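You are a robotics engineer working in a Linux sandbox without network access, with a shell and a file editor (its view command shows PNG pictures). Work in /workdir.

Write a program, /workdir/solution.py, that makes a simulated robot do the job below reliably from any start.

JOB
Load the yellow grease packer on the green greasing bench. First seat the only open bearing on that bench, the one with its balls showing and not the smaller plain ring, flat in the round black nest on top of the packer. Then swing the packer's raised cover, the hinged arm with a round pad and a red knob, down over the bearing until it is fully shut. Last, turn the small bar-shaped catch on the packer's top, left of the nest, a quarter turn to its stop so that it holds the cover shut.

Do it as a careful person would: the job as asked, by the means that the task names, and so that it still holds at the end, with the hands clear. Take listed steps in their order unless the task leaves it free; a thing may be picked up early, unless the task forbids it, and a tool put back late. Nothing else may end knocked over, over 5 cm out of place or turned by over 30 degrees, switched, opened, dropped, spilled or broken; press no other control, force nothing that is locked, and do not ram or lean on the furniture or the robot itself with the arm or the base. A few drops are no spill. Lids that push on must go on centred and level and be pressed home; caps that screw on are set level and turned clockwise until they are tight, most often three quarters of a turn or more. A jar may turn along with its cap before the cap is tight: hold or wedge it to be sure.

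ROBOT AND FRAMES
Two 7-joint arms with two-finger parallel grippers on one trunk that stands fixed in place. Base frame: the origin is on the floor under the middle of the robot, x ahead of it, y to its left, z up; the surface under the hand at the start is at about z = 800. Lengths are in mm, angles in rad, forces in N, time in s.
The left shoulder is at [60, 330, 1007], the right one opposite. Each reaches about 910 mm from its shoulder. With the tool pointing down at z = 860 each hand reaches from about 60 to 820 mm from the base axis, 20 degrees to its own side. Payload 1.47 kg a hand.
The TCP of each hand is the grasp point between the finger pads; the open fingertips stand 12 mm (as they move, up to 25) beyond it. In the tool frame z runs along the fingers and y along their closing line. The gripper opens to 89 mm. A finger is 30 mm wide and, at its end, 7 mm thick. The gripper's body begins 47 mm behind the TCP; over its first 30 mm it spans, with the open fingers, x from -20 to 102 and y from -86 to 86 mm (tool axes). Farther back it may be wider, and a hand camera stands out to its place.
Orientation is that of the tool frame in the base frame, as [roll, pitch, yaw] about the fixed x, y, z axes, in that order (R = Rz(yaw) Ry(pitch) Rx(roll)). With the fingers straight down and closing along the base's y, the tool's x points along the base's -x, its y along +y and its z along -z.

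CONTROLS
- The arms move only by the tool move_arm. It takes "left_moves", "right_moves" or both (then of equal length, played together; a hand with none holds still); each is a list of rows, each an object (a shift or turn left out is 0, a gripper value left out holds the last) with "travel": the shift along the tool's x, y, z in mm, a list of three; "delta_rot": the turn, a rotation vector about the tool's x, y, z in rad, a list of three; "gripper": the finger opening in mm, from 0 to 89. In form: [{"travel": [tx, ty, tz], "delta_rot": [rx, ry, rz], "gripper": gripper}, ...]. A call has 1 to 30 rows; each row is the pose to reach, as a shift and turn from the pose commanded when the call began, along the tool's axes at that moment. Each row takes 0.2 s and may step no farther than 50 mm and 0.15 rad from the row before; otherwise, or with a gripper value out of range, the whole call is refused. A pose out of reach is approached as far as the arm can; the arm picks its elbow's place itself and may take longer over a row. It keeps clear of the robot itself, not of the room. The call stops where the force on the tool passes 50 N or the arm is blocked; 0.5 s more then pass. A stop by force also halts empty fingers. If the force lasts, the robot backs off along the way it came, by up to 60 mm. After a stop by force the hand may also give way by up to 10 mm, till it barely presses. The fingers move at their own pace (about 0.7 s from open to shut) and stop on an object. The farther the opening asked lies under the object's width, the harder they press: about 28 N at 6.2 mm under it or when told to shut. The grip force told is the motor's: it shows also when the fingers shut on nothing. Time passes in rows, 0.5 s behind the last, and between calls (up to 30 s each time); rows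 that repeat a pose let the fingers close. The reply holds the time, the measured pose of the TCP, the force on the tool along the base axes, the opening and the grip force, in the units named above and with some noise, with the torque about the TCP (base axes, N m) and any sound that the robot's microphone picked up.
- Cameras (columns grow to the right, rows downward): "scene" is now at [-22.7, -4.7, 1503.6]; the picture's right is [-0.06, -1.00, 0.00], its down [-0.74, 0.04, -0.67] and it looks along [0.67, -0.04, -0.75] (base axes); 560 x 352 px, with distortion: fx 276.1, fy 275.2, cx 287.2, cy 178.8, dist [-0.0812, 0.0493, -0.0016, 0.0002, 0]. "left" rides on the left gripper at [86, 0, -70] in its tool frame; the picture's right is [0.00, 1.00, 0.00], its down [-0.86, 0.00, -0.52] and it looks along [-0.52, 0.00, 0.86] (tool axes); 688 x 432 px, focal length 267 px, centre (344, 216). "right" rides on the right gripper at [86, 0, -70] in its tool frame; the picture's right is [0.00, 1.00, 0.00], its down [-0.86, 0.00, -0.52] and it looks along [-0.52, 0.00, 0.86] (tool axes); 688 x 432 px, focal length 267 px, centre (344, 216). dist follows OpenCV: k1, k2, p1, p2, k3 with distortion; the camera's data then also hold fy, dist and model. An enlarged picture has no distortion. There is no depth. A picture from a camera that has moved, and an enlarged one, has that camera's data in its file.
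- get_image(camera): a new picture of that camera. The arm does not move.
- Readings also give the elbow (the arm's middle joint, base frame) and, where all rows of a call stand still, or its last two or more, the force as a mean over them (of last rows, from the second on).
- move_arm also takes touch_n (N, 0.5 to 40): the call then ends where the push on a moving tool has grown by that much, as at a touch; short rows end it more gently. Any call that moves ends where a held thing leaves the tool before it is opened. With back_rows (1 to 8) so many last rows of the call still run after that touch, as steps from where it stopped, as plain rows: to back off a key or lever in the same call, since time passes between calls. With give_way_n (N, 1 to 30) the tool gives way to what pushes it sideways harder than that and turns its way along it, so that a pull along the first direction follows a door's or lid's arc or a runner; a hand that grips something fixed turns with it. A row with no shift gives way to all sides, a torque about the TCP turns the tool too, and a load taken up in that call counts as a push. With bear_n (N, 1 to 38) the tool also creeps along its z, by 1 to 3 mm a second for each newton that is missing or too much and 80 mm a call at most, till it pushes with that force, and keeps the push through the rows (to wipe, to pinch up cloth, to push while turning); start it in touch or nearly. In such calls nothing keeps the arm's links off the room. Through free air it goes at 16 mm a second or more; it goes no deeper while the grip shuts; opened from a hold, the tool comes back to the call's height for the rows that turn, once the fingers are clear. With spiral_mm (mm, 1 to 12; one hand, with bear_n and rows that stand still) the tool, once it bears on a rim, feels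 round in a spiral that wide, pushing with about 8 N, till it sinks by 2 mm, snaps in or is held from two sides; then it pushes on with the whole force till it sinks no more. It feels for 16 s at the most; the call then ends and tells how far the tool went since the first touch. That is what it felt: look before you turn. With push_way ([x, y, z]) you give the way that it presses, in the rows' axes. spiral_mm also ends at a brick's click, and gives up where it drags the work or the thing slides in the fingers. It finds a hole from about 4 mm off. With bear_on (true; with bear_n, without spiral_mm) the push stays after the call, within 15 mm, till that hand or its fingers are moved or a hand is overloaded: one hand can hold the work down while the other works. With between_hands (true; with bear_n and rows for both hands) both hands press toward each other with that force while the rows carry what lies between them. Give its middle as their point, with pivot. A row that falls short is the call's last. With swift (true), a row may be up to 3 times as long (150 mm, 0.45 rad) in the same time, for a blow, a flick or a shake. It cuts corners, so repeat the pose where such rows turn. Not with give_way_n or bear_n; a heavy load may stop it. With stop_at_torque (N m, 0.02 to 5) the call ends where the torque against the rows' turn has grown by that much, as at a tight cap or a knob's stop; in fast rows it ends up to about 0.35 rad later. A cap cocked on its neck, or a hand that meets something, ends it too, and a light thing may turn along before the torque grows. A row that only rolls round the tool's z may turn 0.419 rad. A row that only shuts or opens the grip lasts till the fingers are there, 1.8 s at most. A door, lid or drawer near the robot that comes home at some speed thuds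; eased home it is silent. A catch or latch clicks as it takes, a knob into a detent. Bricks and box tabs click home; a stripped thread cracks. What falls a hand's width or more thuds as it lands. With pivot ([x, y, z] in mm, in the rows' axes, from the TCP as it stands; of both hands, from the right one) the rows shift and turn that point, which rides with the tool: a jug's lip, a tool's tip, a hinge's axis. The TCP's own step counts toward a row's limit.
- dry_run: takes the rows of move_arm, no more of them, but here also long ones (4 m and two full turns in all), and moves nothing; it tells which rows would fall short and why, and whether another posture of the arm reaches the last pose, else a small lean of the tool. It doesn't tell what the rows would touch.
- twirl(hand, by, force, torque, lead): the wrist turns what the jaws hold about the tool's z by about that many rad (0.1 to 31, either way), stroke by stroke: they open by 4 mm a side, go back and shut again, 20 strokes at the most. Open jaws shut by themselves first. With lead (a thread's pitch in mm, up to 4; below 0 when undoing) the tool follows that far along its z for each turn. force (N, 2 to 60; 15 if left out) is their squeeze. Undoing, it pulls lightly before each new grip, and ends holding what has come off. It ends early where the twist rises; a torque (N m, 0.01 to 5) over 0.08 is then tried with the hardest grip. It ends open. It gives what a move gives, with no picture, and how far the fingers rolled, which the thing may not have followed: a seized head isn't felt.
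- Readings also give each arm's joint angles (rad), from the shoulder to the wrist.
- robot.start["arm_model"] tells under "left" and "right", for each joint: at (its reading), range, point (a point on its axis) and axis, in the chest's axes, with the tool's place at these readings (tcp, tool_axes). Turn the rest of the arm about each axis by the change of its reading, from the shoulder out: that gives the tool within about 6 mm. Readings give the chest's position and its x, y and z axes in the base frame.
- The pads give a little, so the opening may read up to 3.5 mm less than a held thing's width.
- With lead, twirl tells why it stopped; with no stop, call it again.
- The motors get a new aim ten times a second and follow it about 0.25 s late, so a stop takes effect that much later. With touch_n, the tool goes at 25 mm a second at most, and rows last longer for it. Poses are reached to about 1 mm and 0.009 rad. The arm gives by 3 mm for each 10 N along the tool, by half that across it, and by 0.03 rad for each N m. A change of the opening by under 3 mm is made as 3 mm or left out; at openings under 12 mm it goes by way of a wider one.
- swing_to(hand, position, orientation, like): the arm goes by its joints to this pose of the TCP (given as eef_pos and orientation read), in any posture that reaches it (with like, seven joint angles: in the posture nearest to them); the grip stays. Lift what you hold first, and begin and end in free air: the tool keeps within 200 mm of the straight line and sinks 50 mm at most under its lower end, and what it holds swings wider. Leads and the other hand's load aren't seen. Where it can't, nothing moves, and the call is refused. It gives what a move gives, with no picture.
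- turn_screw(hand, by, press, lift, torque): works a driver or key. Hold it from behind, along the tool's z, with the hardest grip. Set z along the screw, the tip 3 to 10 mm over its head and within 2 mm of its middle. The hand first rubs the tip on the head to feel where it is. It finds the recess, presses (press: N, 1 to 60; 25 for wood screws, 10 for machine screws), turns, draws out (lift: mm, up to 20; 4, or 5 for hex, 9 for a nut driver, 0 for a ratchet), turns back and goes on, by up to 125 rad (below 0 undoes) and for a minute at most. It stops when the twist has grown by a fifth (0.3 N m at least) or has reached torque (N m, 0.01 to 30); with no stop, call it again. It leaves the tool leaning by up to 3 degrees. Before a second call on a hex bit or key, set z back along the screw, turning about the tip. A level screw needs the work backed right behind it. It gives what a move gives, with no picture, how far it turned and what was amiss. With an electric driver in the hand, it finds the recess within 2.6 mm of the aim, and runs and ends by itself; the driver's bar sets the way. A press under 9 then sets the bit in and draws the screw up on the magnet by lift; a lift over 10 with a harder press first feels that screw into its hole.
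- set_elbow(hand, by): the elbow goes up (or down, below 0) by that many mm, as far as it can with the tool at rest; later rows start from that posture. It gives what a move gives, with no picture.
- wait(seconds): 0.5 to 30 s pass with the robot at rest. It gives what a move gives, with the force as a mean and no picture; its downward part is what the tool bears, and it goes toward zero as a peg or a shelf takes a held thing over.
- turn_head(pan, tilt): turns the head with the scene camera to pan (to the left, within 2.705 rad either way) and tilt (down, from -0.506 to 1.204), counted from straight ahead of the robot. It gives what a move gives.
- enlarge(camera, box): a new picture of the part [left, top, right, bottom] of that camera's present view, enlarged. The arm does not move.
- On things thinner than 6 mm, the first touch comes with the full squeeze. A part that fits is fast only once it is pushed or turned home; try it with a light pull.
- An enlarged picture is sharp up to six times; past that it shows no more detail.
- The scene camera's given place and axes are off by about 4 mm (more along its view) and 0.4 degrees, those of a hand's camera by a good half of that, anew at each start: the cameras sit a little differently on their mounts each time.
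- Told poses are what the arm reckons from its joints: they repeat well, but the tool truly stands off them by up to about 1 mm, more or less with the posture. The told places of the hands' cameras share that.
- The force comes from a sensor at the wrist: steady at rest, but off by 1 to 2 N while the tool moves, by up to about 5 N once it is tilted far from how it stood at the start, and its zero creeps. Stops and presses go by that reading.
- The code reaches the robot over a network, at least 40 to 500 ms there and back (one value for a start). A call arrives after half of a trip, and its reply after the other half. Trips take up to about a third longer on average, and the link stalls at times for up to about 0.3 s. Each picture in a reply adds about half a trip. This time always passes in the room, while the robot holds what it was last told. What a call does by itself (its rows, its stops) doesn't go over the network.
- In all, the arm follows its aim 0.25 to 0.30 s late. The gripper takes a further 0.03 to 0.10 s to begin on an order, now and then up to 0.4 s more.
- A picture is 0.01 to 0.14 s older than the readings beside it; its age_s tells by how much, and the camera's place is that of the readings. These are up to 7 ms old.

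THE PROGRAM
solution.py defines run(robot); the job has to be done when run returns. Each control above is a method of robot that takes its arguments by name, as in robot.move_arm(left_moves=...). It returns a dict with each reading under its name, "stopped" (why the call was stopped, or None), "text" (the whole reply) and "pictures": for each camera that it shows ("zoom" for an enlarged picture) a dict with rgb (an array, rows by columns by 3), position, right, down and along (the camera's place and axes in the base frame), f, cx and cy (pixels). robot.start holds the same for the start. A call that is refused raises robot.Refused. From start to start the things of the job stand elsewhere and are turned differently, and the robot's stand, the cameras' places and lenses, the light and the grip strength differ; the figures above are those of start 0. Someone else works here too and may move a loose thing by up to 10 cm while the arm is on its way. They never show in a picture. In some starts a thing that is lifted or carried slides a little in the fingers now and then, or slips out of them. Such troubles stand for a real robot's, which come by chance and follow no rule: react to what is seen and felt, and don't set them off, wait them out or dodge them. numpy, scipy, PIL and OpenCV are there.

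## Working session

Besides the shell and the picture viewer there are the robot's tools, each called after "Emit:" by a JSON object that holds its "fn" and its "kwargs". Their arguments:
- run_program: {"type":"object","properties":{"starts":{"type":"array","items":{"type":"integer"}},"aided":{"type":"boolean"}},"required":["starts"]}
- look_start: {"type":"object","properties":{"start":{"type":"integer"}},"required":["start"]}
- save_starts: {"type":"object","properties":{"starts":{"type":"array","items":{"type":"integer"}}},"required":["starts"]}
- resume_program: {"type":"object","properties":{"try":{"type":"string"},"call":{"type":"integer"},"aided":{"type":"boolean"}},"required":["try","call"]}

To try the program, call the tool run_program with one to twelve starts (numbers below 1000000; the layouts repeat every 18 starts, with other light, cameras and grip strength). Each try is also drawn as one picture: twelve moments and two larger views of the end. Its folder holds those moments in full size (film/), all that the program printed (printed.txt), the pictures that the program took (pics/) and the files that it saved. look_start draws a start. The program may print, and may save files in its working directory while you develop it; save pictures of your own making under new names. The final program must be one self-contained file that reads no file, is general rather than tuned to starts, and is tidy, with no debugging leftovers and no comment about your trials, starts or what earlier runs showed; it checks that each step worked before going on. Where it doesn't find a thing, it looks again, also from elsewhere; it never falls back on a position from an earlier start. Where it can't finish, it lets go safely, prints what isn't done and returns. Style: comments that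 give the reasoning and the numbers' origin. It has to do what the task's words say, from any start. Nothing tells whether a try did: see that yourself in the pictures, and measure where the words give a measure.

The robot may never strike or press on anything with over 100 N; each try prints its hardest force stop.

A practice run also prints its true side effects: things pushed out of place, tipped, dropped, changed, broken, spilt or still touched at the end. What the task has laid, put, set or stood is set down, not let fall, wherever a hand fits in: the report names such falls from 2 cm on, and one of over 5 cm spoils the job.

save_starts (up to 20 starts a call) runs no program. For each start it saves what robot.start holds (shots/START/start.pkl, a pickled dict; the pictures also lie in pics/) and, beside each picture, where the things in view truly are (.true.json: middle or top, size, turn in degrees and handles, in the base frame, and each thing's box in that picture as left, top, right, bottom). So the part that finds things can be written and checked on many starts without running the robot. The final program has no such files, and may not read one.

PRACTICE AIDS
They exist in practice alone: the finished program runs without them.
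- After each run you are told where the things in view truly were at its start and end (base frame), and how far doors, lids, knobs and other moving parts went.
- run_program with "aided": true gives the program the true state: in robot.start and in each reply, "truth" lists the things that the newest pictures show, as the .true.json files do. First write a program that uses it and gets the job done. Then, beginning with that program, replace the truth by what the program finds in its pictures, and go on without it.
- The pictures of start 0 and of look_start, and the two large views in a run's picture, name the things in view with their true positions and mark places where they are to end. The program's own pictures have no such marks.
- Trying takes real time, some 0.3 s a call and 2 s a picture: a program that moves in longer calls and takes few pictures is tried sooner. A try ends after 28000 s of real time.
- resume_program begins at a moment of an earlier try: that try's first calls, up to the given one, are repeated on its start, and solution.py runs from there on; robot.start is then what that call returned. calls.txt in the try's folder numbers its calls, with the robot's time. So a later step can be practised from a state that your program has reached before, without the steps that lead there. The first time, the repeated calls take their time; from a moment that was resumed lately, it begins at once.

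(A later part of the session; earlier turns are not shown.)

```bash
cd /workdir && wc -l dev/src.py dev/wrap.py && sed -n 1,520p dev/src.py
```

```text
  843 dev/src.py
   58 dev/wrap.py
  901 total
from collections import namedtuple

import cv2
import numpy as np
from scipy.optimize import least_squares
from scipy.spatial.transform import Rotation

UP = np.array([0.0, 0.0, 1.0])
BENCH = 800.0

BEARING_R, BEARING_H = 31.0, 16.0
BEARING_EDGES = ((15.6, -0.6), (19.8, 0.6), (26.6, -0.6), (30.4, 0.6))
RING_R = 21.0

NEST_R, NEST_FLOOR, NEST_RIM = 43.0, 68.0, 76.0
HINGE = np.array([113.0, 0.0, 98.0])
RAISED = np.radians(95)
KNOB, KNOB_END, ARM_END = (183, 28), (183, 46), (181, 2)
CATCH = (-35.0, 53.0, 152.0)
FIXTURES = {
    "plate": (-86, 186, -176, 106, 0, 5),
    "body": (-64, 161, -84, 81, 0, 60),
    "nest": (-43, 43, -43, 43, 0, 76),
    "catch post": (-42, -28, 46, 60, 60, 110),
    "catch bar": (-83, -24, 46, 60, 110, 118),
    "catch wing": (-52, -18, 48, 58, 118, 144),
    "cover": (105, 182, -32, 32, 60, 296),
    "pipe": (45, 85, -90, -38, 0, 125),
    "pump": (10, 95, -160, -88, 0, 142),
    "cartridge": (105, 170, -158, -92, 0, 175),
    "lever": (-15, 65, -192, -158, 0, 345),
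    "freezer": (-90, 280, 223, 680, 0, 365),
    "freezer front foot": (-32, -5, 193, 225, 0, 30),
    "freezer back foot": (200, 230, 193, 225, 0, 30),
    "freezer switch": (-120, -88, 243, 287, 178, 222),
    "freezer handle": (-143, -88, 333, 357, 115, 268),
    "dispenser": (-20, 130, -450, -300, 0, 290),
    "balance": (-110, 280, -800, -500, 0, 340),
}
SHUT_COVER = (-83, 125, -32, 32, 60, 144)
LANE_Y = 150.0
AISLE_X = -270.0

OPEN, HOLD = 76.0, 50.0
SEAT_YAW = -0.22
WIDE, AMPLE, TIGHT = 35.0, 15.0, 5.0
GIVE = 0.15

Face = namedtuple("Face", "centre normal")
Plan = namedtuple("Plan", "kind hand stops")


class Mishap(Exception):
    pass


def vec(*values):
    return np.array(values, float)


def unit(v):
    return v / np.linalg.norm(v)


def turn(axis, angle):
    x, y, z = axis
    k = np.array([[0, -z, y], [z, 0, -x], [-y, x, 0]])
    return np.eye(3) + np.sin(angle) * k + (1 - np.cos(angle)) * k @ k


def slope(face):
    return np.hypot(*face.normal[:2])


# ---------------------------------------------------------------- Seeing

class Picture:
    def __init__(self, data):
        self.rgb = np.asarray(data["rgb"], np.float32)
        self.eye = np.array(data["position"], float)
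        self.axes = np.array([data["right"], data["down"], data["along"]], float)
        self.focal = vec(data["f"], data.get("fy", data["f"]))
        self.middle = vec(data["cx"], data["cy"])
        self.dist = data.get("dist", (0, 0, 0, 0, 0))

    def pixel(self, points):
        seen = (points - self.eye) @ self.axes.T
        x, y = np.moveaxis(seen[..., :2] / np.maximum(seen[..., 2:], 1.0), -1, 0).clip(-3, 3)
        k1, k2, p1, p2, k3 = self.dist
        r2 = x * x + y * y
        gain = 1 + r2 * (k1 + r2 * (k2 + r2 * k3))
        bent = np.stack([x * gain + 2 * p1 * x * y + p2 * (r2 + 2 * x * x),
                         y * gain + 2 * p2 * x * y + p1 * (r2 + 2 * y * y)], -1)
        return self.middle + self.focal * bent

    def scale(self, point):
        return self.focal[0] / max((point - self.eye) @ self.axes[2], 50)

    def box(self, point, half):
        size = vec(*self.rgb.shape[1::-1])
        reach = size / 2 * np.clip(2 * half * self.scale(point) / size[1], 1 / 6, 0.9)
        middle = np.clip(self.pixel(point), reach, size - reach)
        return np.r_[middle - reach, middle + reach].round().astype(int).tolist()

    def colours(self, points, blur=0.0):
        sigma = blur * self.scale(points.reshape(-1, 3).mean(0))
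        rgb = cv2.GaussianBlur(self.rgb, (0, 0), sigma) if sigma > 0.4 else self.rgb
        at = (self.pixel(points) - 0.5).astype(np.float32).reshape(-1, points.shape[-2], 2)
        found = cv2.remap(rgb, at, None, cv2.INTER_LINEAR, borderValue=(np.nan,) * 3)
        return found.reshape(points.shape)


def basis(normal):
    first = unit(np.cross((0, 1, 0), normal))
    return first, np.cross(normal, first)


def grid(centre, half_x, half_y, pitch, normal=UP):
    first, second = basis(normal)
    a, b = (np.arange(-(half // pitch), half // pitch + 1) * pitch for half in (half_x, half_y))
    return centre + a[:, None, None] * first + b[None, :, None] * second


def band(low, high, pitch):
    a = np.arange(-(high // pitch) - 1, high // pitch + 2) * pitch
    place = a[:, None] + 1j * a[None, :]
    weight = np.clip(np.minimum(np.abs(place) - low, high - np.abs(place)) / pitch + 0.5, 0, 1)
    return (weight / weight.sum()).astype(np.float32), np.angle(place).astype(np.float32)


def summed(image, kernel):
    return cv2.filter2D(image.astype(np.float32), -1, kernel, borderType=cv2.BORDER_CONSTANT)


def peak(score, points):
    at = np.unravel_index(np.argmax(score), score.shape)
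    return score[at], points[at]


def ring_scores(picture, points, pitch):
    view = np.sqrt(picture.colours(points, 0.4 * pitch))
    across, along = np.gradient(view, axis=(0, 1))
    strength = (across ** 2 + along ** 2).sum(2) + 0.15
    cosine = np.nan_to_num((across ** 2 - along ** 2).sum(2) / strength)
    sine = np.nan_to_num(2 * (across * along).sum(2) / strength)
    scores = []
    for (low, _), (high, _) in (BEARING_EDGES[:2], BEARING_EDGES[2:]):
        weight, angle = band(low - 1.5 * pitch, high + 1.5 * pitch, pitch)
        scores.append(summed(cosine, weight * np.cos(2 * angle)) + summed(sine, weight * np.sin(2 * angle)))
    return scores


def any_edge(colours):
    return np.linalg.norm(np.gradient(np.sqrt(colours), axis=-2), axis=-1)


def yellowness(colours):
    red, green, blue = np.moveaxis(colours, -1, 0)
    return (np.minimum(red, 1.3 * green) - blue) / (red + blue + 30)


def into_yellow(colours):
    return np.gradient(yellowness(colours), axis=-1)


def fit_circles(picture, face, edges, reaches, strength, level=False):
    angles = np.linspace(0, 2 * np.pi, 90, endpoint=False)
    radii, chamfers = np.array(edges, float).T[..., None]
    blur = max(0.25, 0.6 / picture.scale(face.centre))
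    for reach in reaches:
        first, second = basis(face.normal)
        outward = np.outer(np.cos(angles), first) + np.outer(np.sin(angles), second)
        sight = picture.eye - face.centre - radii[..., None] * outward
        facing = np.sign(chamfers) * (sight * outward).sum(2) / np.maximum(sight @ face.normal, 1)
        spread = chamfers * np.clip(1 + facing, 0, 3) / 2
        steps = np.linspace(-reach, reach, 41)
        points = face.centre + ((radii + spread)[..., None] + steps)[..., None] * outward[:, None]
        edge = np.nan_to_num(strength(picture.colours(points, blur)))
        best, height = edge.argmax(2), edge.max(2)
        found = np.nonzero((best > 0) & (best < 40) & (height > 0.25 * np.median(height)))
        if len(found[0]) < best.size / 3:
            return face, 0.0
        rays = points[(*found, best[found])] - picture.eye
        wanted, doubt = (radii + spread)[found], 0.25 + np.abs(spread[found])

        def moved(change):
            tilt = 0 if level else (change[3] * first + change[4] * second) / BEARING_R
            return Face(face.centre + change[:3], unit(face.normal + tilt))

        def misses(change):
            centre, normal = moved(change)
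            hits = picture.eye + rays * ((centre - picture.eye) @ normal / (rays @ normal))[:, None]
            return (np.linalg.norm(hits - centre, axis=1) - wanted) / doubt

        result = least_squares(misses, np.zeros(3 if level else 5), loss="cauchy", f_scale=0.8 * reach, max_nfev=30)
        face = moved(result.x)
    return face, np.sum(np.abs(result.fun) < 1.6) / best.size


def find_bearing(picture, around, reach):
    def spot(centre, normal, half):
        points = grid(centre, half + BEARING_R + 4, half + BEARING_R + 4, 1.2, normal)
        score, place = peak(np.minimum(*ring_scores(picture, points, 1.2)), points)
        return score, Face(place, normal)

    def fit(start):
        return fit_circles(picture, start, BEARING_EDGES, (2.2, 2.2, 1.6, 1.6), any_edge)

    _, start = spot(*around, reach)
    fits = [fit(start)]
    if fits[0][1] < 0.78:
        normals = [turn(turn(UP, way)[0], tilt) @ around.normal
                   for tilt in (0.2, 0.4) for way in np.arange(8) * np.pi / 4]
        spots = sorted((spot(start.centre, normal, 20) for normal in normals), key=lambda spot: -spot[0])
        fits += [fit(start) for _, start in spots[:3]]
    face, share = max(fits, key=lambda fit: fit[1])
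    return face if share > 0.64 else None


def spot_nest(picture, around, half_x, half_y, pitch):
    points = grid(vec(around[0], around[1], BENCH + NEST_RIM - 4), half_x, half_y, pitch)
    view = np.nan_to_num(picture.colours(points, 0.3 * pitch))
    yellow = yellowness(view) > 0.25
    if not yellow.any():
        return None
    black = ~yellow & (view.max(2) < 0.6 * np.median(view[yellow].max(1)))
    score, place = peak(summed(yellow, band(NEST_R + 7, NEST_R + 23, pitch)[0])
                        * summed(black, band(-9, NEST_R - 1, pitch)[0]), points)
    return place + 4 * UP if score > 0.45 else None


def plate_heading(picture, nest, around, spread):
    foot = vec(nest[0], nest[1], BENCH + 2)
    depths, places = np.arange(-100, -70, 0.5), np.linspace(-165, 95, 66)
    headings, scores = around + np.linspace(-spread, spread, 61), []
    for heading in headings:
        ahead, left, _ = turn(UP, heading).T
        colours = picture.colours(foot + depths[:, None, None] * ahead + places[:, None] * left)
        green = np.nan_to_num(colours[..., 1] - colours[..., 0]).clip(0, None).mean(1)
        scores.append((green[:-5] - green[5:]).max())
    return headings[np.argmax(scores)]


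def is_red(picture, point):
    facing = unit(picture.eye - point)
    red, green, blue = np.moveaxis(picture.colours(grid(point, 14, 14, 2, facing)), -1, 0)
    return np.mean(red > 1.8 * np.maximum(green, blue) + 5) > 0.1


# ---------------------------------------------------------------- Moving

class Pose(namedtuple("Pose", "p yaw lean")):
    @property
    def axes(self):
        return turn(UP, self.yaw) @ turn((0, 1, 0), -self.lean) @ np.diag([-1.0, 1.0, -1.0])

    def shifted(self, by):
        return self._replace(p=self.p + by)

    def backed(self, by):
        return self.shifted(-by * self.axes[:, 2])

    def at_height(self, z):
        return self.shifted((z - self.p[2]) * UP)

    def carry(self, balls):
        return np.c_[self.p + balls[:, :3] @ self.axes.T, balls[:, 3]]


def holding(point, at, yaw, lean):
    pose = Pose(at, yaw, lean)
    return pose.shifted(-pose.axes @ point)


def between(a, b, step):
    count = max(np.linalg.norm(b.p - a.p) / step, np.hypot(b.yaw - a.yaw, b.lean - a.lean) / 0.12, 1)
    shares = np.linspace(0, 1, int(np.ceil(count)) + 1)[1:]
    return [Pose(*(u + s * (v - u) for u, v in zip(a, b))) for s in shares]


def tip_length(opening):
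    return np.interp(opening, [0, 22, 40, 58, 68, 76, 89], [25, 25.3, 24.5, 22, 19.6, 17.1, 12.6])


def hand_balls(opening):
    tip, half = tip_length(opening), opening / 2
    balls = [(91, 0, -79, 21), (68, 0, -97, 10), (50, 0, -110, 10)]
    balls += [(-46, 0, z, 21) for z in (-90, -106)]
    balls += [(0, 0, z, 42) for z in (-165, -195, -220)] + [(0, -48, -165, 12)]
    for s in (-1, 1):
        balls += [(x, s * (half + 3.5), tip - 3.5, 3.5) for x in (-11.5, 0, 11.5)]
        balls += [(x, s * (half + 7), tip - d, 7) for x in (-9, 9) for d in (16, 27, 38)]
        balls += [(0, s * (half + y), tip - d, 10) for y, d in ((13, 49), (24, 62), (35, 75))]
        balls += [(0, s * y, -67, 20) for y in (12, 36)] + [(x, s * 36, -95, 18) for x in (-16, 16)]
        balls += [(0, s * 18, z, 39) for z in (-108, -135)]
    return np.array(balls, float)


def bearing_balls(face):
    first, second = basis(face.normal)
    radius = BEARING_H / 2
    middle = face.centre - radius * face.normal
    return np.array([(*(middle + (BEARING_R - radius) * (np.cos(a) * first + np.sin(a) * second)), radius)
                     for a in np.arange(12) * np.pi / 6])


class Packer:
    def __init__(self, nest, yaw):
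        self.boxes = dict(FIXTURES)
        self.stand(nest, yaw)

    def stand(self, nest, yaw):
        self.origin, self.yaw, self.axes = vec(nest[0], nest[1], BENCH), yaw, turn(UP, yaw)

    def place(self, *local):
        return self.origin + self.axes @ local

    def local(self, points):
        return (points - self.origin) @ self.axes

    def on_cover(self, part, angle):
        return self.place(*(HINGE + turn((0, 1, 0), angle) @ (-part[0], 0, part[1])))

    def note_ring(self, centre):
        x, y, _ = self.local(centre)
        self.boxes["ring"] = (x - RING_R, x + RING_R, y - RING_R, y + RING_R, 0, BEARING_H)

    def clearance(self, balls, ignore=()):
        boxes = np.array([box for name, box in self.boxes.items() if not name.startswith(ignore)], float)
        p = self.local(balls[:, :3])[:, None]
        return (np.linalg.norm(p - np.clip(p, boxes[:, ::2], boxes[:, 1::2]), axis=2) - balls[:, 3:]).min()


class Hand:
    def __init__(self, robot, side):
        self.robot, self.side, self.sign = robot, side, 1 if side == "left" else -1
        model, chest = robot.start["arm_model"][side], np.array(robot.start["chest position"])
        self.rest, self.limits = np.array(model["at"]), np.array(model["range"])
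        self.joint_points = np.array(model["point"]) + chest
        self.joint_axes = np.array([unit(np.array(axis, float)) for axis in model["axis"]])
        self.rest_tcp, self.rest_axes = np.array(model["tcp"]) + chest, np.array(model["tool_axes"]).T
        self.home = Pose(vec(270, self.sign * 420, 1180), self.sign * 0.9, 0.0)
        self.load = None
        self.note(robot.start, 0.0)
        self.mount = Picture(robot.start["pictures"][side])
        self.mount.eye, self.mount.axes = self.to_tool(self.mount.eye), self.mount.axes @ self.axes

    def note(self, reply, yaw):
        self.axes = Rotation.from_euler("xyz", reply[f"{self.side}_orientation"]).as_matrix()
        closing = np.arctan2(-self.axes[0, 1], self.axes[1, 1])
        yaw += (closing - yaw + np.pi) % (2 * np.pi) - np.pi
        lean = np.arctan2(-self.axes[2, 0], -self.axes[2, 2])
        self.pose = Pose(np.array(reply[f"{self.side}_eef_pos"], float), yaw, lean)
        self.joints = np.array(reply[f"{self.side}_joint angles"], float)
        self.opening = reply[f"{self.side}_gripper_width"]
        self.force = np.array(reply.get(f"{self.side}_mean force", reply[f"{self.side}_contact_force"]), float)
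        self.heard = str(reply.get("heard", ""))

    def to_tool(self, point):
        return (point - self.pose.p) @ self.axes

    def to_base(self, point):
        return self.pose.p + self.axes @ point

    def picture(self, point=None, half=0):
        if point is None:
            return Picture(self.robot.get_image(camera=self.side)["pictures"][self.side])
        box = self.mount.box(self.to_tool(point), half)
        return Picture(self.robot.enlarge(camera=self.side, box=box)["pictures"]["zoom"])

    def shape(self, opening):
        balls = hand_balls(opening)
        return balls if self.load is None else np.vstack([balls, bearing_balls(self.load)])

    def forward(self, joints):
        rot, shift, points, spins = np.eye(3), np.zeros(3), [], []
        for point, axis, angle in zip(self.joint_points, self.joint_axes, joints - self.rest):
            points.append(rot @ point + shift)
            spins.append(rot @ axis)
            own = turn(axis, angle)
            shift, rot = shift + rot @ (point - own @ point), rot @ own
        return rot @ self.rest_tcp + shift, rot @ self.rest_axes, np.array(points), np.array(spins)

    def solve(self, joints, pose):
        goal, free = pose.axes, np.ones(7)
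        for _ in range(15):
            tcp, axes, points, spins = self.forward(joints)
            error = np.r_[(pose.p - tcp) / 300, np.cross(axes.T, goal.T).sum(0) / 2]
            if np.abs(error).max() < 3e-3:
                easy = np.linalg.norm(points[4] - points[0]) < 638 and abs(spins[3][2]) < 0.6 and joints[5] > 0.25
                return joints if easy else None
            jacobian = np.vstack([np.cross(spins, tcp - points).T / 300, spins.T]) * free
            wanted = joints + jacobian.T @ np.linalg.solve(jacobian @ jacobian.T + 1e-3 * np.eye(6), error)
            joints = wanted.clip(self.limits[:, 0] + 0.04, self.limits[:, 1] - 0.04)
            free *= joints == wanted
        return None

    def arm_balls(self, joints):
        _, _, points, spins = self.forward(joints)
        wrist, flange = points[4], points[6]
        fore = spins[4] * np.sign(spins[4] @ (points[3] - wrist))
        crown = flange + (wrist - flange) @ spins[6] * spins[6]
        balls = [(*(wrist + d * fore), 58) for d in range(0, 350, 50)]
        balls += [(*(wrist + d * fore + s * spins[5]), 50) for d in (0, 55, 110) for s in (-50, 50)]
        return np.array(balls + [(*crown, 56), (*((crown + wrist) / 2), 56)])

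    def room(self, packer, start, stops, shape, ignore):
        (pose, joints), least = start, WIDE
        for stop in stops:
            for row in between(pose, stop, 20):
                joints = self.solve(joints, row)
                if joints is None:
                    return 0.0, None
                least = min(least, packer.clearance(np.vstack([row.carry(shape), self.arm_balls(joints)]), ignore))
                if least <= 0:
                    return 0.0, None
            pose = stop
        return least, (pose, joints)

    def play(self, poses, grip=None, **options):
        for first in range(0, len(poses), 24):
            batch = poses[first:first + 24]
            rows = [{"travel": self.to_tool(pose.p).tolist(),
                     "delta_rot": Rotation.from_matrix(self.axes.T @ pose.axes).as_rotvec().tolist()}
                    for pose in batch]
            if grip is not None:
                rows[0]["gripper"] = float(grip)
            reply = self.robot.move_arm(**{f"{self.side}_moves": rows}, **options)
            self.note(reply, (self.pose.yaw + batch[-1].yaw) / 2)
            if self.load is not None and (self.opening < HOLD + 4 or "left the" in (reply["stopped"] or "")):
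                self.load = None
                raise Mishap("the bearing slipped out of the fingers")
            if reply["stopped"]:
                return True
            if np.linalg.norm(self.pose.p - batch[-1].p) > 10:
                raise Mishap(f"the {self.side} arm fell short of its goal")
        return False

    def feel(self, goal, force, step):
        return self.play(between(self.pose, goal, step), touch_n=force)

    def move(self, *stops, grip=None):
        poses, last = [], self.pose
        for stop in stops:
            if poses:
                poses.append(last)
            poses += between(last, stop, 35 if self.load is None else 25)
            last = stop
        if self.play(poses, grip):
            raise Mishap(f"the {self.side} arm was stopped on its way")

    def grip(self, opening):
        rows = [{"gripper": float(opening)}] * 3
        self.note(self.robot.move_arm(**{f"{self.side}_moves": rows}), self.pose.yaw)


# ---------------------------------------------------------------- The job

class Job:
    def __init__(self, robot):
        self.robot = robot
        self.left, self.right = self.hands = Hand(robot, "left"), Hand(robot, "right")
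        self.packer = self.seater = self.nest = None

    def route(self, hand, stops, opening, ignore=()):
        packer, shape = self.packer, hand.shape(opening)

        def side_step(pose):
            x, y, z = packer.local(pose.p)
            return [pose.shifted(packer.axes @ (-10, -25, 0))] if np.hypot(x, y) < 20 and z < 170 else []

        def in_aisle(pose):
            return pose.shifted(min(0, AISLE_X - packer.local(pose.p)[0]) * packer.axes[:, 0])

        leaving, entering = side_step(hand.pose), side_step(stops[0])
        ends = [[hand.pose, *leaving][-1], [*entering, stops[0]][0]]
        high = [pose.at_height(max(pose.p[2], min(end.p[2] for end in ends) + 75)) for pose in ends]
        enough = 0.8 * min(WIDE, *(packer.clearance(pose.carry(shape), ignore) for pose in (hand.pose, stops[0])))
        best, best_way, arrival = 0.0, None, None
        for middle in ([], [*map(in_aisle, ends)], high, [high[0], *map(in_aisle, high), high[1]]):
            way = [*leaving, *middle, *entering]
            room, end = hand.room(packer, (hand.pose, hand.joints), [*way, stops[0]], shape, ignore)
            if room > best + 1:
                best, best_way, arrival = room, way, end
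            if best > max(enough, TIGHT):
                break
        if arrival is not None:
            best = min(best, hand.room(packer, arrival, stops[1:], shape, ignore)[0])
        return best, best_way

    def travel(self, hand, goal, opening=None, ignore=()):
        for other in self.hands:
            if other is not hand and goal is not hand.home:
                self.park(other)
        _, way = self.route(hand, [goal], hand.opening if opening is None else opening, ignore)
        if way is None:
            raise Mishap(f"the {hand.side} arm has no clear way")
        hand.move(*way, goal, grip=opening)

    def park(self, hand):
        if np.linalg.norm(hand.pose.p - hand.home.p) > 20:
            self.travel(hand, hand.home)

    def head_views(self):
        for pan, tilt in ((0.0, 0.87), (0.5, 0.95), (-0.5, 0.95)):
            self.robot.turn_head(pan=pan, tilt=tilt)
            yield Picture(self.robot.get_image(camera="scene")["pictures"]["scene"])

    def find_packer(self):
        for hand in self.hands:
            hand.move(hand.home)
        for picture in self.head_views():
            nest = spot_nest(picture, (600, 0), 400, 550, 3.0)
            if nest is not None:
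                heading = plate_heading(picture, nest, 0.0, 0.7)
                self.packer = Packer(nest, plate_heading(picture, nest, heading, 0.05))
                return
        raise Mishap("the packer is not to be seen")

    def over_nest(self, height, x=0, y=0):
```

```bash
cd /workdir && sed -n 520,1200p dev/src.py
```

```text
    def over_nest(self, height, x=0, y=0):
        return Pose(self.packer.place(x, y, height), self.packer.yaw + SEAT_YAW, 0.0)

    def measure_nest(self, bearing):
        packer = self.packer
        able = [hand for hand in self.hands if self.route(hand, [self.over_nest(135)], OPEN)[0] > TIGHT]
        if not able:
            raise Mishap("neither hand reaches the nest")
        hand = min(able, key=lambda hand: np.linalg.norm(hand.joint_points[0] - bearing.centre))
        self.travel(hand, self.over_nest(195, -50, -25), OPEN)
        picture = hand.picture()
        nest = spot_nest(picture, packer.origin, 110, 110, 1.5)
        if nest is not None:
            rim, share = fit_circles(picture, Face(nest, UP), [(NEST_R, 0)], (7, 3, 1.5), into_yellow, level=True)
        if nest is None or share < 0.4:
            raise Mishap("the hand's camera doesn't show the nest")
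        packer.stand(rim.centre, plate_heading(picture, rim.centre, packer.yaw, 0.04))
        self.travel(hand, self.over_nest(135))
        rim, share = fit_circles(hand.picture(rim.centre, 55), rim, [(NEST_R, 0)], (4, 2, 1.2), into_yellow, level=True)
        if share < 0.4:
            raise Mishap("the nest's rim is not clear in the picture")
        packer.stand(rim.centre, packer.yaw)
        self.seater, self.nest = hand, rim.centre

    def free_bench(self, points):
        local = self.packer.local(points)
        free = np.ones(points.shape[:2], bool)
        for x0, x1, y0, y1, z0, z1 in FIXTURES.values():
            if z0 == 0 and z1 > 10:
                free &= ~((local[..., 0] > x0) & (local[..., 0] < x1) & (local[..., 1] > y0) & (local[..., 1] < y1))
        return free

    def find_ring(self, picture, points, pitch, bearing):
        inner, outer = ring_scores(picture, points, pitch)
        apart = np.linalg.norm((points - bearing.centre)[..., :2], axis=2) > BEARING_R + RING_R - 8
        score, place = peak((inner - np.abs(outer) / 2) * (apart & self.free_bench(points)), points)
        if score > 0.3:
            self.packer.note_ring(place)

    def search(self):
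        for hand in self.hands:
            self.park(hand)
        bench = grid(self.packer.place(-100, 0, BEARING_H), 340, 650, 2.5)
        top = grid(self.packer.place(20, 0, NEST_RIM + 8), 140, 140, 2.5)
        for picture in self.head_views():
            spots = []
            for points, allowed in ((bench, self.free_bench(bench)), (top, True)):
                score = np.minimum(*ring_scores(picture, points, 2.5)) * allowed
                for _ in range(3):
                    spots.append(peak(score, points))
                    score[np.linalg.norm(points - spots[-1][1], axis=2) < BEARING_R] = -1
            for _, place in sorted(spots, key=lambda spot: -spot[0])[:4]:
                zoom = self.robot.enlarge(camera="scene", box=picture.box(place, 60))["pictures"]["zoom"]
                bearing = find_bearing(Picture(zoom), Face(place, UP), 20)
                if bearing is not None:
                    self.find_ring(picture, bench, 2.5, bearing)
                    return bearing
        raise Mishap("the open bearing is not to be seen")

    def settled(self, face):
        if face.centre[2] < BENCH + BEARING_H + 22 and slope(face) < 0.12:
            return Face(vec(*face.centre[:2], BENCH + BEARING_H), UP)
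        return face

    def grasps(self, bearing):
        for hand in self.hands:
            for lean in (0.0, 0.2, 0.4, 0.6):
                for yaw in hand.sign * np.arange(-0.9, 2.41, 0.15):
                    kind = "seat" if hand is self.seater and lean == 0 else "relay"
                    pose = holding((15 * lean, 0, 21.5), bearing.centre - 8.5 * UP, self.packer.yaw + yaw, lean)
                    cost = 25 * (kind == "relay") + 5 * (hand is not self.seater) + 10 * lean + 3 * abs(yaw - SEAT_YAW)
                    yield cost, Plan(kind, hand, [pose.backed(90), pose.backed(30), pose])

    def slides(self, bearing):
        x, _, z = self.packer.local(bearing.centre)
        for end in (-150, -130, -110, -90, -70):
            path = [bearing.centre, self.packer.place(max(x - 15, end), LANE_Y, z), self.packer.place(end, LANE_Y, z)]
            ways = [bearing_balls(Face(p, UP)) for p in np.linspace(*path[1:], 12)]
            if end > x - 30 or self.packer.clearance(np.vstack(ways)) < TIGHT:
                continue
            for hand in self.hands:
                for lean in (0.4, 0.5):
                    for yaw in np.arange(-0.3, 1.0, 0.1):
                        poses = [holding((10, 0, 25), p - 4.5 * UP, self.packer.yaw + yaw, lean) for p in path]
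                        stops = [poses[0].backed(90), poses[0].backed(30), *poses]
                        yield 60 + end / 10, Plan("slide", hand, stops)

    def plan(self, bearing):
        ignore = ("plate",) if bearing.centre[2] < BENCH + 40 else ("plate", "body", "nest")
        ranked = []
        for cost, plan in (*self.grasps(bearing), *self.slides(bearing)):
            shape = hand_balls(0 if plan.kind == "slide" else OPEN)
            room = self.packer.clearance(np.vstack([pose.carry(shape) for pose in plan.stops]), ignore)
            if room > TIGHT:
                ranked.append((cost - 2 * min(room, AMPLE), plan))
        for _, plan in sorted(ranked, key=lambda option: option[0]):
            if self.route(plan.hand, plan.stops, 0 if plan.kind == "slide" else OPEN, ignore)[0] > TIGHT:
                return plan, ignore
        raise Mishap("no hand can get at the bearing")

    def advance(self, bearing):
        plan, ignore = self.plan(bearing)
        hand, (far, near, *work) = plan.hand, plan.stops
        self.travel(hand, far, 0 if plan.kind == "slide" else OPEN, ignore)
        picture = hand.picture()
        seen = find_bearing(picture, bearing, 130)
        if seen is None:
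            return None
        self.find_ring(picture, grid(vec(*seen.centre[:2], BENCH + BEARING_H), 150, 150, 1.5), 1.5, seen)
        shift = seen.centre - bearing.centre
        shape = hand.shape(hand.opening)
        if np.linalg.norm(shift) > 15 or self.packer.clearance(work[0].shifted(shift).carry(shape), ignore) < TIGHT:
            return seen
        hand.move(near.shifted(shift))
        close = find_bearing(hand.picture(seen.centre, 55), seen, 20)
        if close is None or np.linalg.norm(close.centre - seen.centre) > 6:
            hand.move(far)
            return close or seen
        shift = close.centre - bearing.centre
        shift[2] -= self.nest[2] - BENCH - NEST_RIM if hand is self.seater else 0
        if abs(close.centre[2] - BENCH - BEARING_H) < 4:
            shift[2] = BENCH + BEARING_H - bearing.centre[2]
        if hand.feel(work[0].shifted(shift), 5, 5):
            hand.move(far)
            return close
        if plan.kind == "slide":
            return self.slide(hand, close, [pose.at_height(hand.pose.p[2]) for pose in work[1:]])
        self.pick_up(hand, close)
        if plan.kind == "seat":
            return self.seat(hand)
        return self.set_down(hand)

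    def slide(self, hand, bearing, stops):
        start = hand.pose.p
        for stop in stops:
            if hand.feel(stop, 10, 5):
                break
        bearing = Face(bearing.centre + hand.pose.p - start, UP)
        hand.move(hand.pose.shifted(25 * UP), hand.pose.shifted(25 * UP).backed(60))
        return bearing

    def pick_up(self, hand, bearing):
        hand.grip(HOLD)
        if not 2 * BEARING_R - 7 < hand.opening < 2 * BEARING_R + 4:
            raise Mishap("the fingers missed the bearing")
        hand.load = Face(hand.to_tool(bearing.centre) * (1, 0, 1), bearing.normal @ hand.axes)
        hand.move(hand.pose.backed(32))

    def look_at_load(self, hand):
        expected = Face(hand.to_base(hand.load.centre), hand.axes @ hand.load.normal)
        face = find_bearing(hand.picture(expected.centre, 48), expected, 15)
        if face is None:
            raise Mishap("the bearing is not to be seen in the fingers")
        hand.load = Face(hand.to_tool(face.centre), face.normal @ hand.axes)
        return face

    def underside(self, hand):
        centre, normal = hand.load
        return centre - BEARING_H * normal, np.arctan2(-normal[0], -normal[2])

    def set_down(self, hand):
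        self.look_at_load(hand)
        foot, lean = self.underside(hand)
        for x, y in ((-230, 0), (-230, 90), (-230, -90), (-310, 0), (-310, 90), (-230, 180), (-230, -180)):
            spot = self.packer.place(x, y, 0)
            if self.packer.clearance(np.array([(*spot, BEARING_R + 40)])) < 0:
                continue
            for yaw in (self.packer.yaw + SEAT_YAW, hand.pose.yaw):
                above = holding(foot, spot + 28 * UP, yaw, lean)
                if self.route(hand, [above, above.shifted(-28 * UP)], OPEN)[0] > TIGHT:
                    self.travel(hand, above)
                    hand.feel(above.shifted(-40 * UP), 3, 3)
                    self.let_go(hand)
                    hand.move(hand.pose.backed(90))
                    return Face(spot + BEARING_H * UP, UP)
        raise Mishap("there is no free place to set the bearing down")

    def let_go(self, hand):
        hand.load = None
        hand.grip(OPEN)

    def is_seated(self, face, proud=2.5):
        offset = face.centre - self.nest - (NEST_FLOOR + BEARING_H - NEST_RIM) * UP
        return np.hypot(*offset[:2]) < 4 and offset[2] < proud and slope(face) < 0.06

    def seat(self, hand):
        packer, yaw = self.packer, self.packer.yaw + SEAT_YAW
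        ahead, aside, _ = turn(UP, yaw).T
        foot, lean = self.underside(hand)
        if hand.pose.p[2] < BENCH + NEST_RIM:
            self.travel(hand, holding(foot, packer.place(-125, -35, 30), yaw, lean))
            hand.move(holding(foot, packer.place(-125, -35, NEST_RIM + 18), yaw, lean))
        self.travel(hand, holding(foot, self.nest + 18 * UP, yaw, lean))
        for offset in (0.0, 1.1, -1.1, 2.2, -2.2):
            self.look_at_load(hand)
            foot, lean = self.underside(hand)
            if abs(lean) > 0.15 or abs(foot[0]) > 10 or foot[2] < tip_length(hand.opening) + 3:
                break
            self.tilt_in(hand, self.nest + offset * aside, ahead, yaw)
            if self.is_seated(self.look_at_load(hand), proud=5):
                self.let_go(hand)
                hand.move(self.over_nest(135))
                return find_bearing(hand.picture(self.nest, 60), Face(self.nest + 8 * UP, UP), 25)
            hand.move(hand.pose.shifted(20 * UP))
        return self.set_down(hand)

    def tilt_in(self, hand, target, ahead, yaw):
        foot, level = self.underside(hand)
        tipped = level + 0.16
        for _ in range(2):
            hand.move(holding(foot, target + 2.5 * ahead + 8 * UP, yaw, tipped))
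        hand.feel(holding(foot, target + 2.5 * ahead + 1.8 * UP, yaw, tipped), 2.5, 1.5)
        hand.feel(hand.pose.shifted(-5 * ahead), 2.5, 0.5)
        edge = foot + BEARING_R * unit(np.cross(hand.load.normal, (0, 1, 0))) + 2 * hand.load.normal
        at = hand.to_base(edge) - 0.3 * ahead
        hand.play([holding(edge, at, yaw, lean) for lean in np.linspace(tipped, level, 9)[1:]], touch_n=5)
        hand.feel(hand.pose.shifted(-9 * UP), 6, 1.5)

    def recover(self):
        for hand in self.hands:
            if hand.load is not None:
                self.set_down(hand)
            if hand.pose.p[2] < BENCH + 170:
                hand.grip(max(hand.opening, OPEN) if hand.opening > 40 else hand.opening)
                hand.move(hand.pose.backed(50))

    def load_bearing(self):
        bearing, why = None, "it would not go into the nest"
        for _ in range(14):
            try:
                bearing = bearing or self.settled(self.search())
                if self.seater is None:
                    self.measure_nest(bearing)
                bearing = self.advance(bearing)
                if bearing is not None and self.is_seated(bearing):
                    return
            except Mishap as mishap:
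                bearing, why = None, str(mishap)
                self.recover()
        raise Mishap(why)

    def shut_cover(self):
        packer = self.packer
        arc = [holding((0, 0, 6), packer.on_cover(ARM_END, angle), packer.yaw, 1.05)
               for angle in (*np.linspace(RAISED, 0.1, 20), -0.04)]
        ignore = ("cover", "nest", "body")
        self.park(self.seater)
        hands = [hand for hand in (self.right, self.left)
                 if self.route(hand, [arc[0].backed(70), *arc], 32, ignore)[0] > TIGHT]
        if not hands:
            raise Mishap("neither hand reaches the cover")
        hand = hands[0]
        self.travel(hand, arc[0].backed(70), 45)
        if hand.feel(arc[0], 5, 5):
            raise Mishap("the fingers met the cover from the side")
        hand.grip(45)
        free = hand.force
        hand.grip(19)
        if not 20 < hand.opening < 28:
            raise Mishap("the fingers missed the cover")
        aside = packer.axes[:, 1]
        shift = ((hand.pose.p - arc[0].p) + GIVE * (hand.force - free)) @ aside * aside
        hand.play([pose.shifted(shift) for pose in arc[:-1]])
        hand.feel(arc[-1].shifted(shift), 6, 2)
        hand.grip(32)
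        hand.move(hand.pose.shifted(packer.axes @ (-60, 0, 70)))
        packer.boxes["cover"] = SHUT_COVER

    def catch_poses(self):
        for hand, yaw in ((self.left, 0.0), (self.right, -np.pi), (self.right, 0.0), (self.left, np.pi)):
            start = Pose(self.packer.place(*CATCH), self.packer.yaw + yaw, 0.0)
            stops = [start.backed(60), start, start._replace(yaw=start.yaw + 1.75)]
            if self.route(hand, stops, 30, ("catch", "cover"))[0] > TIGHT:
                return hand, start
        raise Mishap("neither hand reaches the catch")

    def check_cover(self):
        hand, start = self.catch_poses()
        knob = Pose(self.packer.on_cover(KNOB_END, 0) + tip_length(0) * UP, start.yaw, 0.0)
        self.travel(hand, knob.backed(45), 0)
        seen = is_red(hand.picture(), self.packer.on_cover(KNOB, 0))
        touched = seen and hand.feel(knob.backed(-6), 5, 3)
        proud = hand.pose.p[2] - knob.p[2]
        hand.move(knob.backed(45))
        if not touched or proud > 3:
            raise Mishap("the cover is not fully shut")

    def turn_catch(self):
        hand, start = self.catch_poses()
        self.travel(hand, start.backed(45), 30)
        if hand.feel(start, 5, 5):
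            raise Mishap("the fingers landed on the catch")
        hand.grip(30)
        free = hand.force
        hand.grip(3)
        if not 6 < hand.opening < 12:
            raise Mishap("the fingers missed the catch")
        stopped = False
        for angle, step in ((0.4, 0.08), (0.8, 0.08), (1.2, 0.08), (1.48, 0.07), (1.75, 0.018)):
            axis = hand.pose.p + GIVE * (hand.force - free) * (1, 1, 0)
            yaws = np.arange(start.yaw + angle, hand.pose.yaw, -step)[::-1]
            stopped = hand.play([Pose(axis, yaw, 0.0) for yaw in yaws], stop_at_torque=0.2 if step < 0.05 else 0.5)
            if stopped:
                break
        home = stopped and abs(hand.pose.yaw - start.yaw - np.pi / 2) < 0.08 and hand.opening < 12
        hand.grip(26)
        hand.move(hand.pose.backed(60))
        if not home:
            raise Mishap("the catch did not come to its stop")


def run(robot):
    job = Job(robot)
    steps = [("finding the packer", job.find_packer), ("seating the bearing", job.load_bearing),
             ("shutting the cover", job.shut_cover), ("checking the cover", job.check_cover),
             ("turning the catch", job.turn_catch)]
    try:
        while steps:
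            steps[0][1]()
            steps.pop(0)
        for hand in job.hands:
            job.park(hand)
    except (Mishap, robot.Refused) as why:
        print(f"Not done: {', '.join(name for name, _ in steps)} ({why}).")
```

```bash
cd /workdir && cat dev/wrap.py; cat dev/offline.py; cat dev/exp_seat.py; ls dev runs
```

```text
# ---- development logging
import time as _time
np.set_printoptions(suppress=True, precision=1, linewidth=220)
_S = {"truth": {}, "t": 0}
class _Robot:
    def __init__(self, r): self._r = r; self.start = r.start; self.Refused = r.Refused; self._n = 0; self._eat(r.start)
    def _eat(self, rep):
        _S["t"] = rep.get("t", _S["t"])
        for t in rep.get("truth") or []:
            if t["name"] == "open bearing" and t["centre"][1] < -850: continue
            _S["truth"][t["name"]] = t
    def __getattr__(self, name):
        f = getattr(self._r, name)
        def g(**k):
            rep = f(**k); self._n += 1; _S["n"] = self._n; self._eat(rep); _S["rep"] = rep
            if name == "move_arm" and not _S.get("quiet"):
                s = "left" if "left_moves" in k else "right"
                o = {a: b for a, b in k.items() if "moves" not in a}
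                ex = {a: b for a, b in rep.items() if "heard" in a or "reach" in a}
                print(f"   #{self._n} t{rep['t']:.1f} {s[0]} n{len(k[s+'_moves'])}", np.array(rep[s+"_eef_pos"]), np.array(rep[s+"_orientation"][1:]).round(2).tolist(), "F", np.array(rep[s+"_contact_force"]), "w", rep[s+"_gripper_width"], "j3,7", rep[s+"_joint angles"][2], rep[s+"_joint angles"][6], o or "", (rep["stopped"] or "")[:130], ex or "")
            return rep
        return g
def _tb():
    t = _S["truth"].get("open bearing")
    return (np.array(t["centre"]), t["tilt"]) if t else (None, None)
_fb = find_bearing
_fc = fit_circles
def fit_circles(*a, **k):
    r = _fc(*a, **k); _S.setdefault("shares", []).append(round(float(r[1]), 2)); return r
def find_bearing(picture, around, reach):
    _S["shares"] = []
    f = _fb(picture, around, reach); c, tilt = _tb()
    if _S.get("quiet"): return f
    if f is None: print(f"V #{_S['n']} bearing NONE around", around.centre, _S["shares"], "truth", c, tilt)
    else: print(f"V #{_S['n']} bearing", f.centre, "n", f.normal[:2].round(3).tolist(), _S["shares"], "d%.0f" % np.linalg.norm(picture.eye - f.centre), "err", None if c is None else f.centre - 8 * f.normal - c, "tilt", tilt)
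    return f
def _trace(name):
    f = getattr(Job, name)
    def g(self, *a, **k):
        t0 = _time.process_time(); _S["shares"] = []
        if name not in ("plan", "find_ring"): print(f"> {name} #{_S.get('n')} t{_S['t']:.0f}")
        try: r = f(self, *a, **k)
        except Mishap as e:
            print(f"! {name}: {e}"); raise
        if name == "plan": print(f"P {r[0].kind} {r[0].hand.side} yaw {r[0].stops[2].yaw:.2f} lean {r[0].stops[2].lean:.2f}", self.packer.local(r[0].stops[2].p), f"cpu {_time.process_time()-t0:.1f}")
        if name == "find_ring" and "ring" in self.packer.boxes: print("R ring", np.array(self.packer.boxes["ring"])[[0, 2]] + RING_R)
        if name in ("find_packer", "measure_nest"):
            t = _S["truth"].get("grease packer nest")
            n = self.nest if name == "measure_nest" else self.packer.origin + 76 * UP
            print("N", name, n, f"yaw {np.degrees(self.packer.yaw):.2f}", _S["shares"], "err", None if t is None else n - t["top"] - 8 * UP)
        return r
    setattr(Job, name, g)
for _n in "find_packer measure_nest search plan find_ring advance slide pick_up set_down seat tilt_in recover shut_cover check_cover turn_catch".split(): _trace(_n)
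_run = run
def run(robot):
    _run(_Robot(robot)); print("END t", _S["t"])
import pickle, json, time, glob
exec(open('/workdir/dev/src.py').read())
np.set_printoptions(suppress=True, precision=1, linewidth=200)
class Fake:
    def __init__(s,i): s.start=pickle.load(open(f'/workdir/shots/{i}/start.pkl','rb'))
def goto(h,*stops):
    for st in stops:
        for row in between(h.pose,st,20):
            j=h.solve(h.joints,row); assert j is not None,row
            h.joints=j
        h.pose=st; h.axes=st.axes
def setup(i):
    job=Job(Fake(i)); T=[]
    for f in glob.glob(f'/workdir/shots/{i}/pics/*.true.json'): T+=json.load(open(f))['things']
    N=np.array([t for t in T if t['name']=='grease packer nest'][0]['top'])
    B=np.array([t for t in T if t['name']=='open bearing'][0]['centre'])
    job.packer=Packer(N,0.0)
    for h in job.hands: goto(h,h.home)
    return job,N,Face(B+8*UP,UP)
def worst(job,h,stops,opening,ignore=()):
    pose,j=h.pose,h.joints; out=(1e9,)
    for st in stops:
        for row in between(pose,st,20):
            j2=h.solve(j,row)
            if j2 is None: return ('noik',row,j.round(2).tolist())
            j=j2
            for kind,balls in (('hand',row.carry(h.shape(opening))),('arm',h.arm_balls(j))):
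                for name,b in job.packer.boxes.items():
                    if name.startswith(ignore): continue
                    p=job.packer.local(balls[:,:3]); b=np.array(b,float)
                    g=np.linalg.norm(p-np.clip(p,b[::2],b[1::2]),axis=1)-balls[:,3]
                    if g.min()<out[0]: out=(round(g.min(),1),name,kind,int(g.argmin()),row.p.round())
        pose=st
    return out

def variant(self, hand, target, ahead, yaw, v):
    foot, level = self.underside(hand)
    tip, h, a0, fs, bias, fl, fd, mode = v
    tipped = level + tip
    for _ in range(2):
        hand.move(holding(foot, target + a0 * ahead + 8 * UP, yaw, tipped))
    s = [hand.feel(holding(foot, target + a0 * ahead + h * UP, yaw, tipped), 2.5, 1.5)]
    p0 = hand.pose.p
    s.append(hand.feel(hand.pose.shifted(-(a0 + 3.5) * ahead), fs, 0.5))
    slid = (p0 - hand.pose.p) @ ahead
    edge = foot + BEARING_R * unit(np.cross(hand.load.normal, (0, 1, 0))) + 2 * hand.load.normal
    at = hand.to_base(edge) - bias * ahead
    if mode == 0:
        s.append(hand.play([holding(edge, at, yaw, lean) for lean in np.linspace(tipped, level, 9)[1:]], touch_n=fl))
        f1 = hand.force
        s.append(hand.feel(hand.pose.shifted(-9 * UP), fd, 1.5))
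    elif mode == 1:
        poses = [holding(edge, at, yaw, lean) for lean in np.linspace(tipped, level, 9)[1:]]
        poses += between(poses[-1], poses[-1].shifted(-9 * UP), 1.5)
        s.append(hand.play(poses, touch_n=fl)); f1 = hand.force
    else:
        s.append(hand.play([holding(edge, at, yaw, lean) for lean in np.linspace(tipped, level, 11)[1:]], bear_n=fl, push_way=(-ahead @ hand.axes).tolist()))
        f1 = hand.force
        s.append(hand.feel(hand.pose.shifted(-9 * UP), fd, 1.5))
    return f"{''.join('T' if x else '-' for x in s)} slid {slid:.1f} F{f1}"
VAR = {"V0": (0.16, 1.8, 2.5, 2.5, 0.3, 5, 6, 0), "V1": (0.16, 1.8, 3.5, 4, 1.0, 10, 7, 0), "V2": (0.2, 2.5, 4, 4, 1.0, 10, 7, 1), "V3": (0.2, 2.5, 4, 3, 0.0, 5, 7, 2)}
def seat(self, hand):
    packer, yaw = self.packer, self.packer.yaw + SEAT_YAW
    ahead, aside, _ = turn(UP, yaw).T
    foot, lean = self.underside(hand)
    self.travel(hand, holding(foot, packer.place(-125, -35, 30), yaw, lean))
    hand.move(holding(foot, packer.place(-125, -35, NEST_RIM + 18), yaw, lean))
    self.travel(hand, holding(foot, self.nest + 18 * UP, yaw, lean))
    self.look_at_load(hand)
    _S["quiet"] = True
    for offset in (0, 1, -1, 0):
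        for name, v in VAR.items():
            lean = self.underside(hand)[1]
            txt = variant(self, hand, self.nest + offset * aside, ahead, yaw, v)
            face = self.look_at_load(hand)
            print("X", name, offset, "OK  " if self.is_seated(face, 4) else "MISS", f"lean {lean:.2f}", txt, face.centre - self.nest, hand.opening)
            hand.move(hand.pose.shifted(20 * UP))
            if abs(self.underside(hand)[1]) > 0.25: raise SystemExit
    raise SystemExit
Job.seat = seat
_run2 = run
def run(robot):
    try: _run2(robot)
    except SystemExit: pass
dev:
base.py
exp_seat.py
geo.py
layouts.py
model.py
mont.py
motion.py
offline.py
src.py
t_fit.py
t_head.py
vision.py
wrap.py

runs:
002_start0
003_start7
004_start0
005_start0
006_start0
007_start0
008_start8
009_start8
010_start0
011_start0
012_start0
013_start0
013_start15
013_start7
014_start0
014_start11
014_start3
014_start8
```

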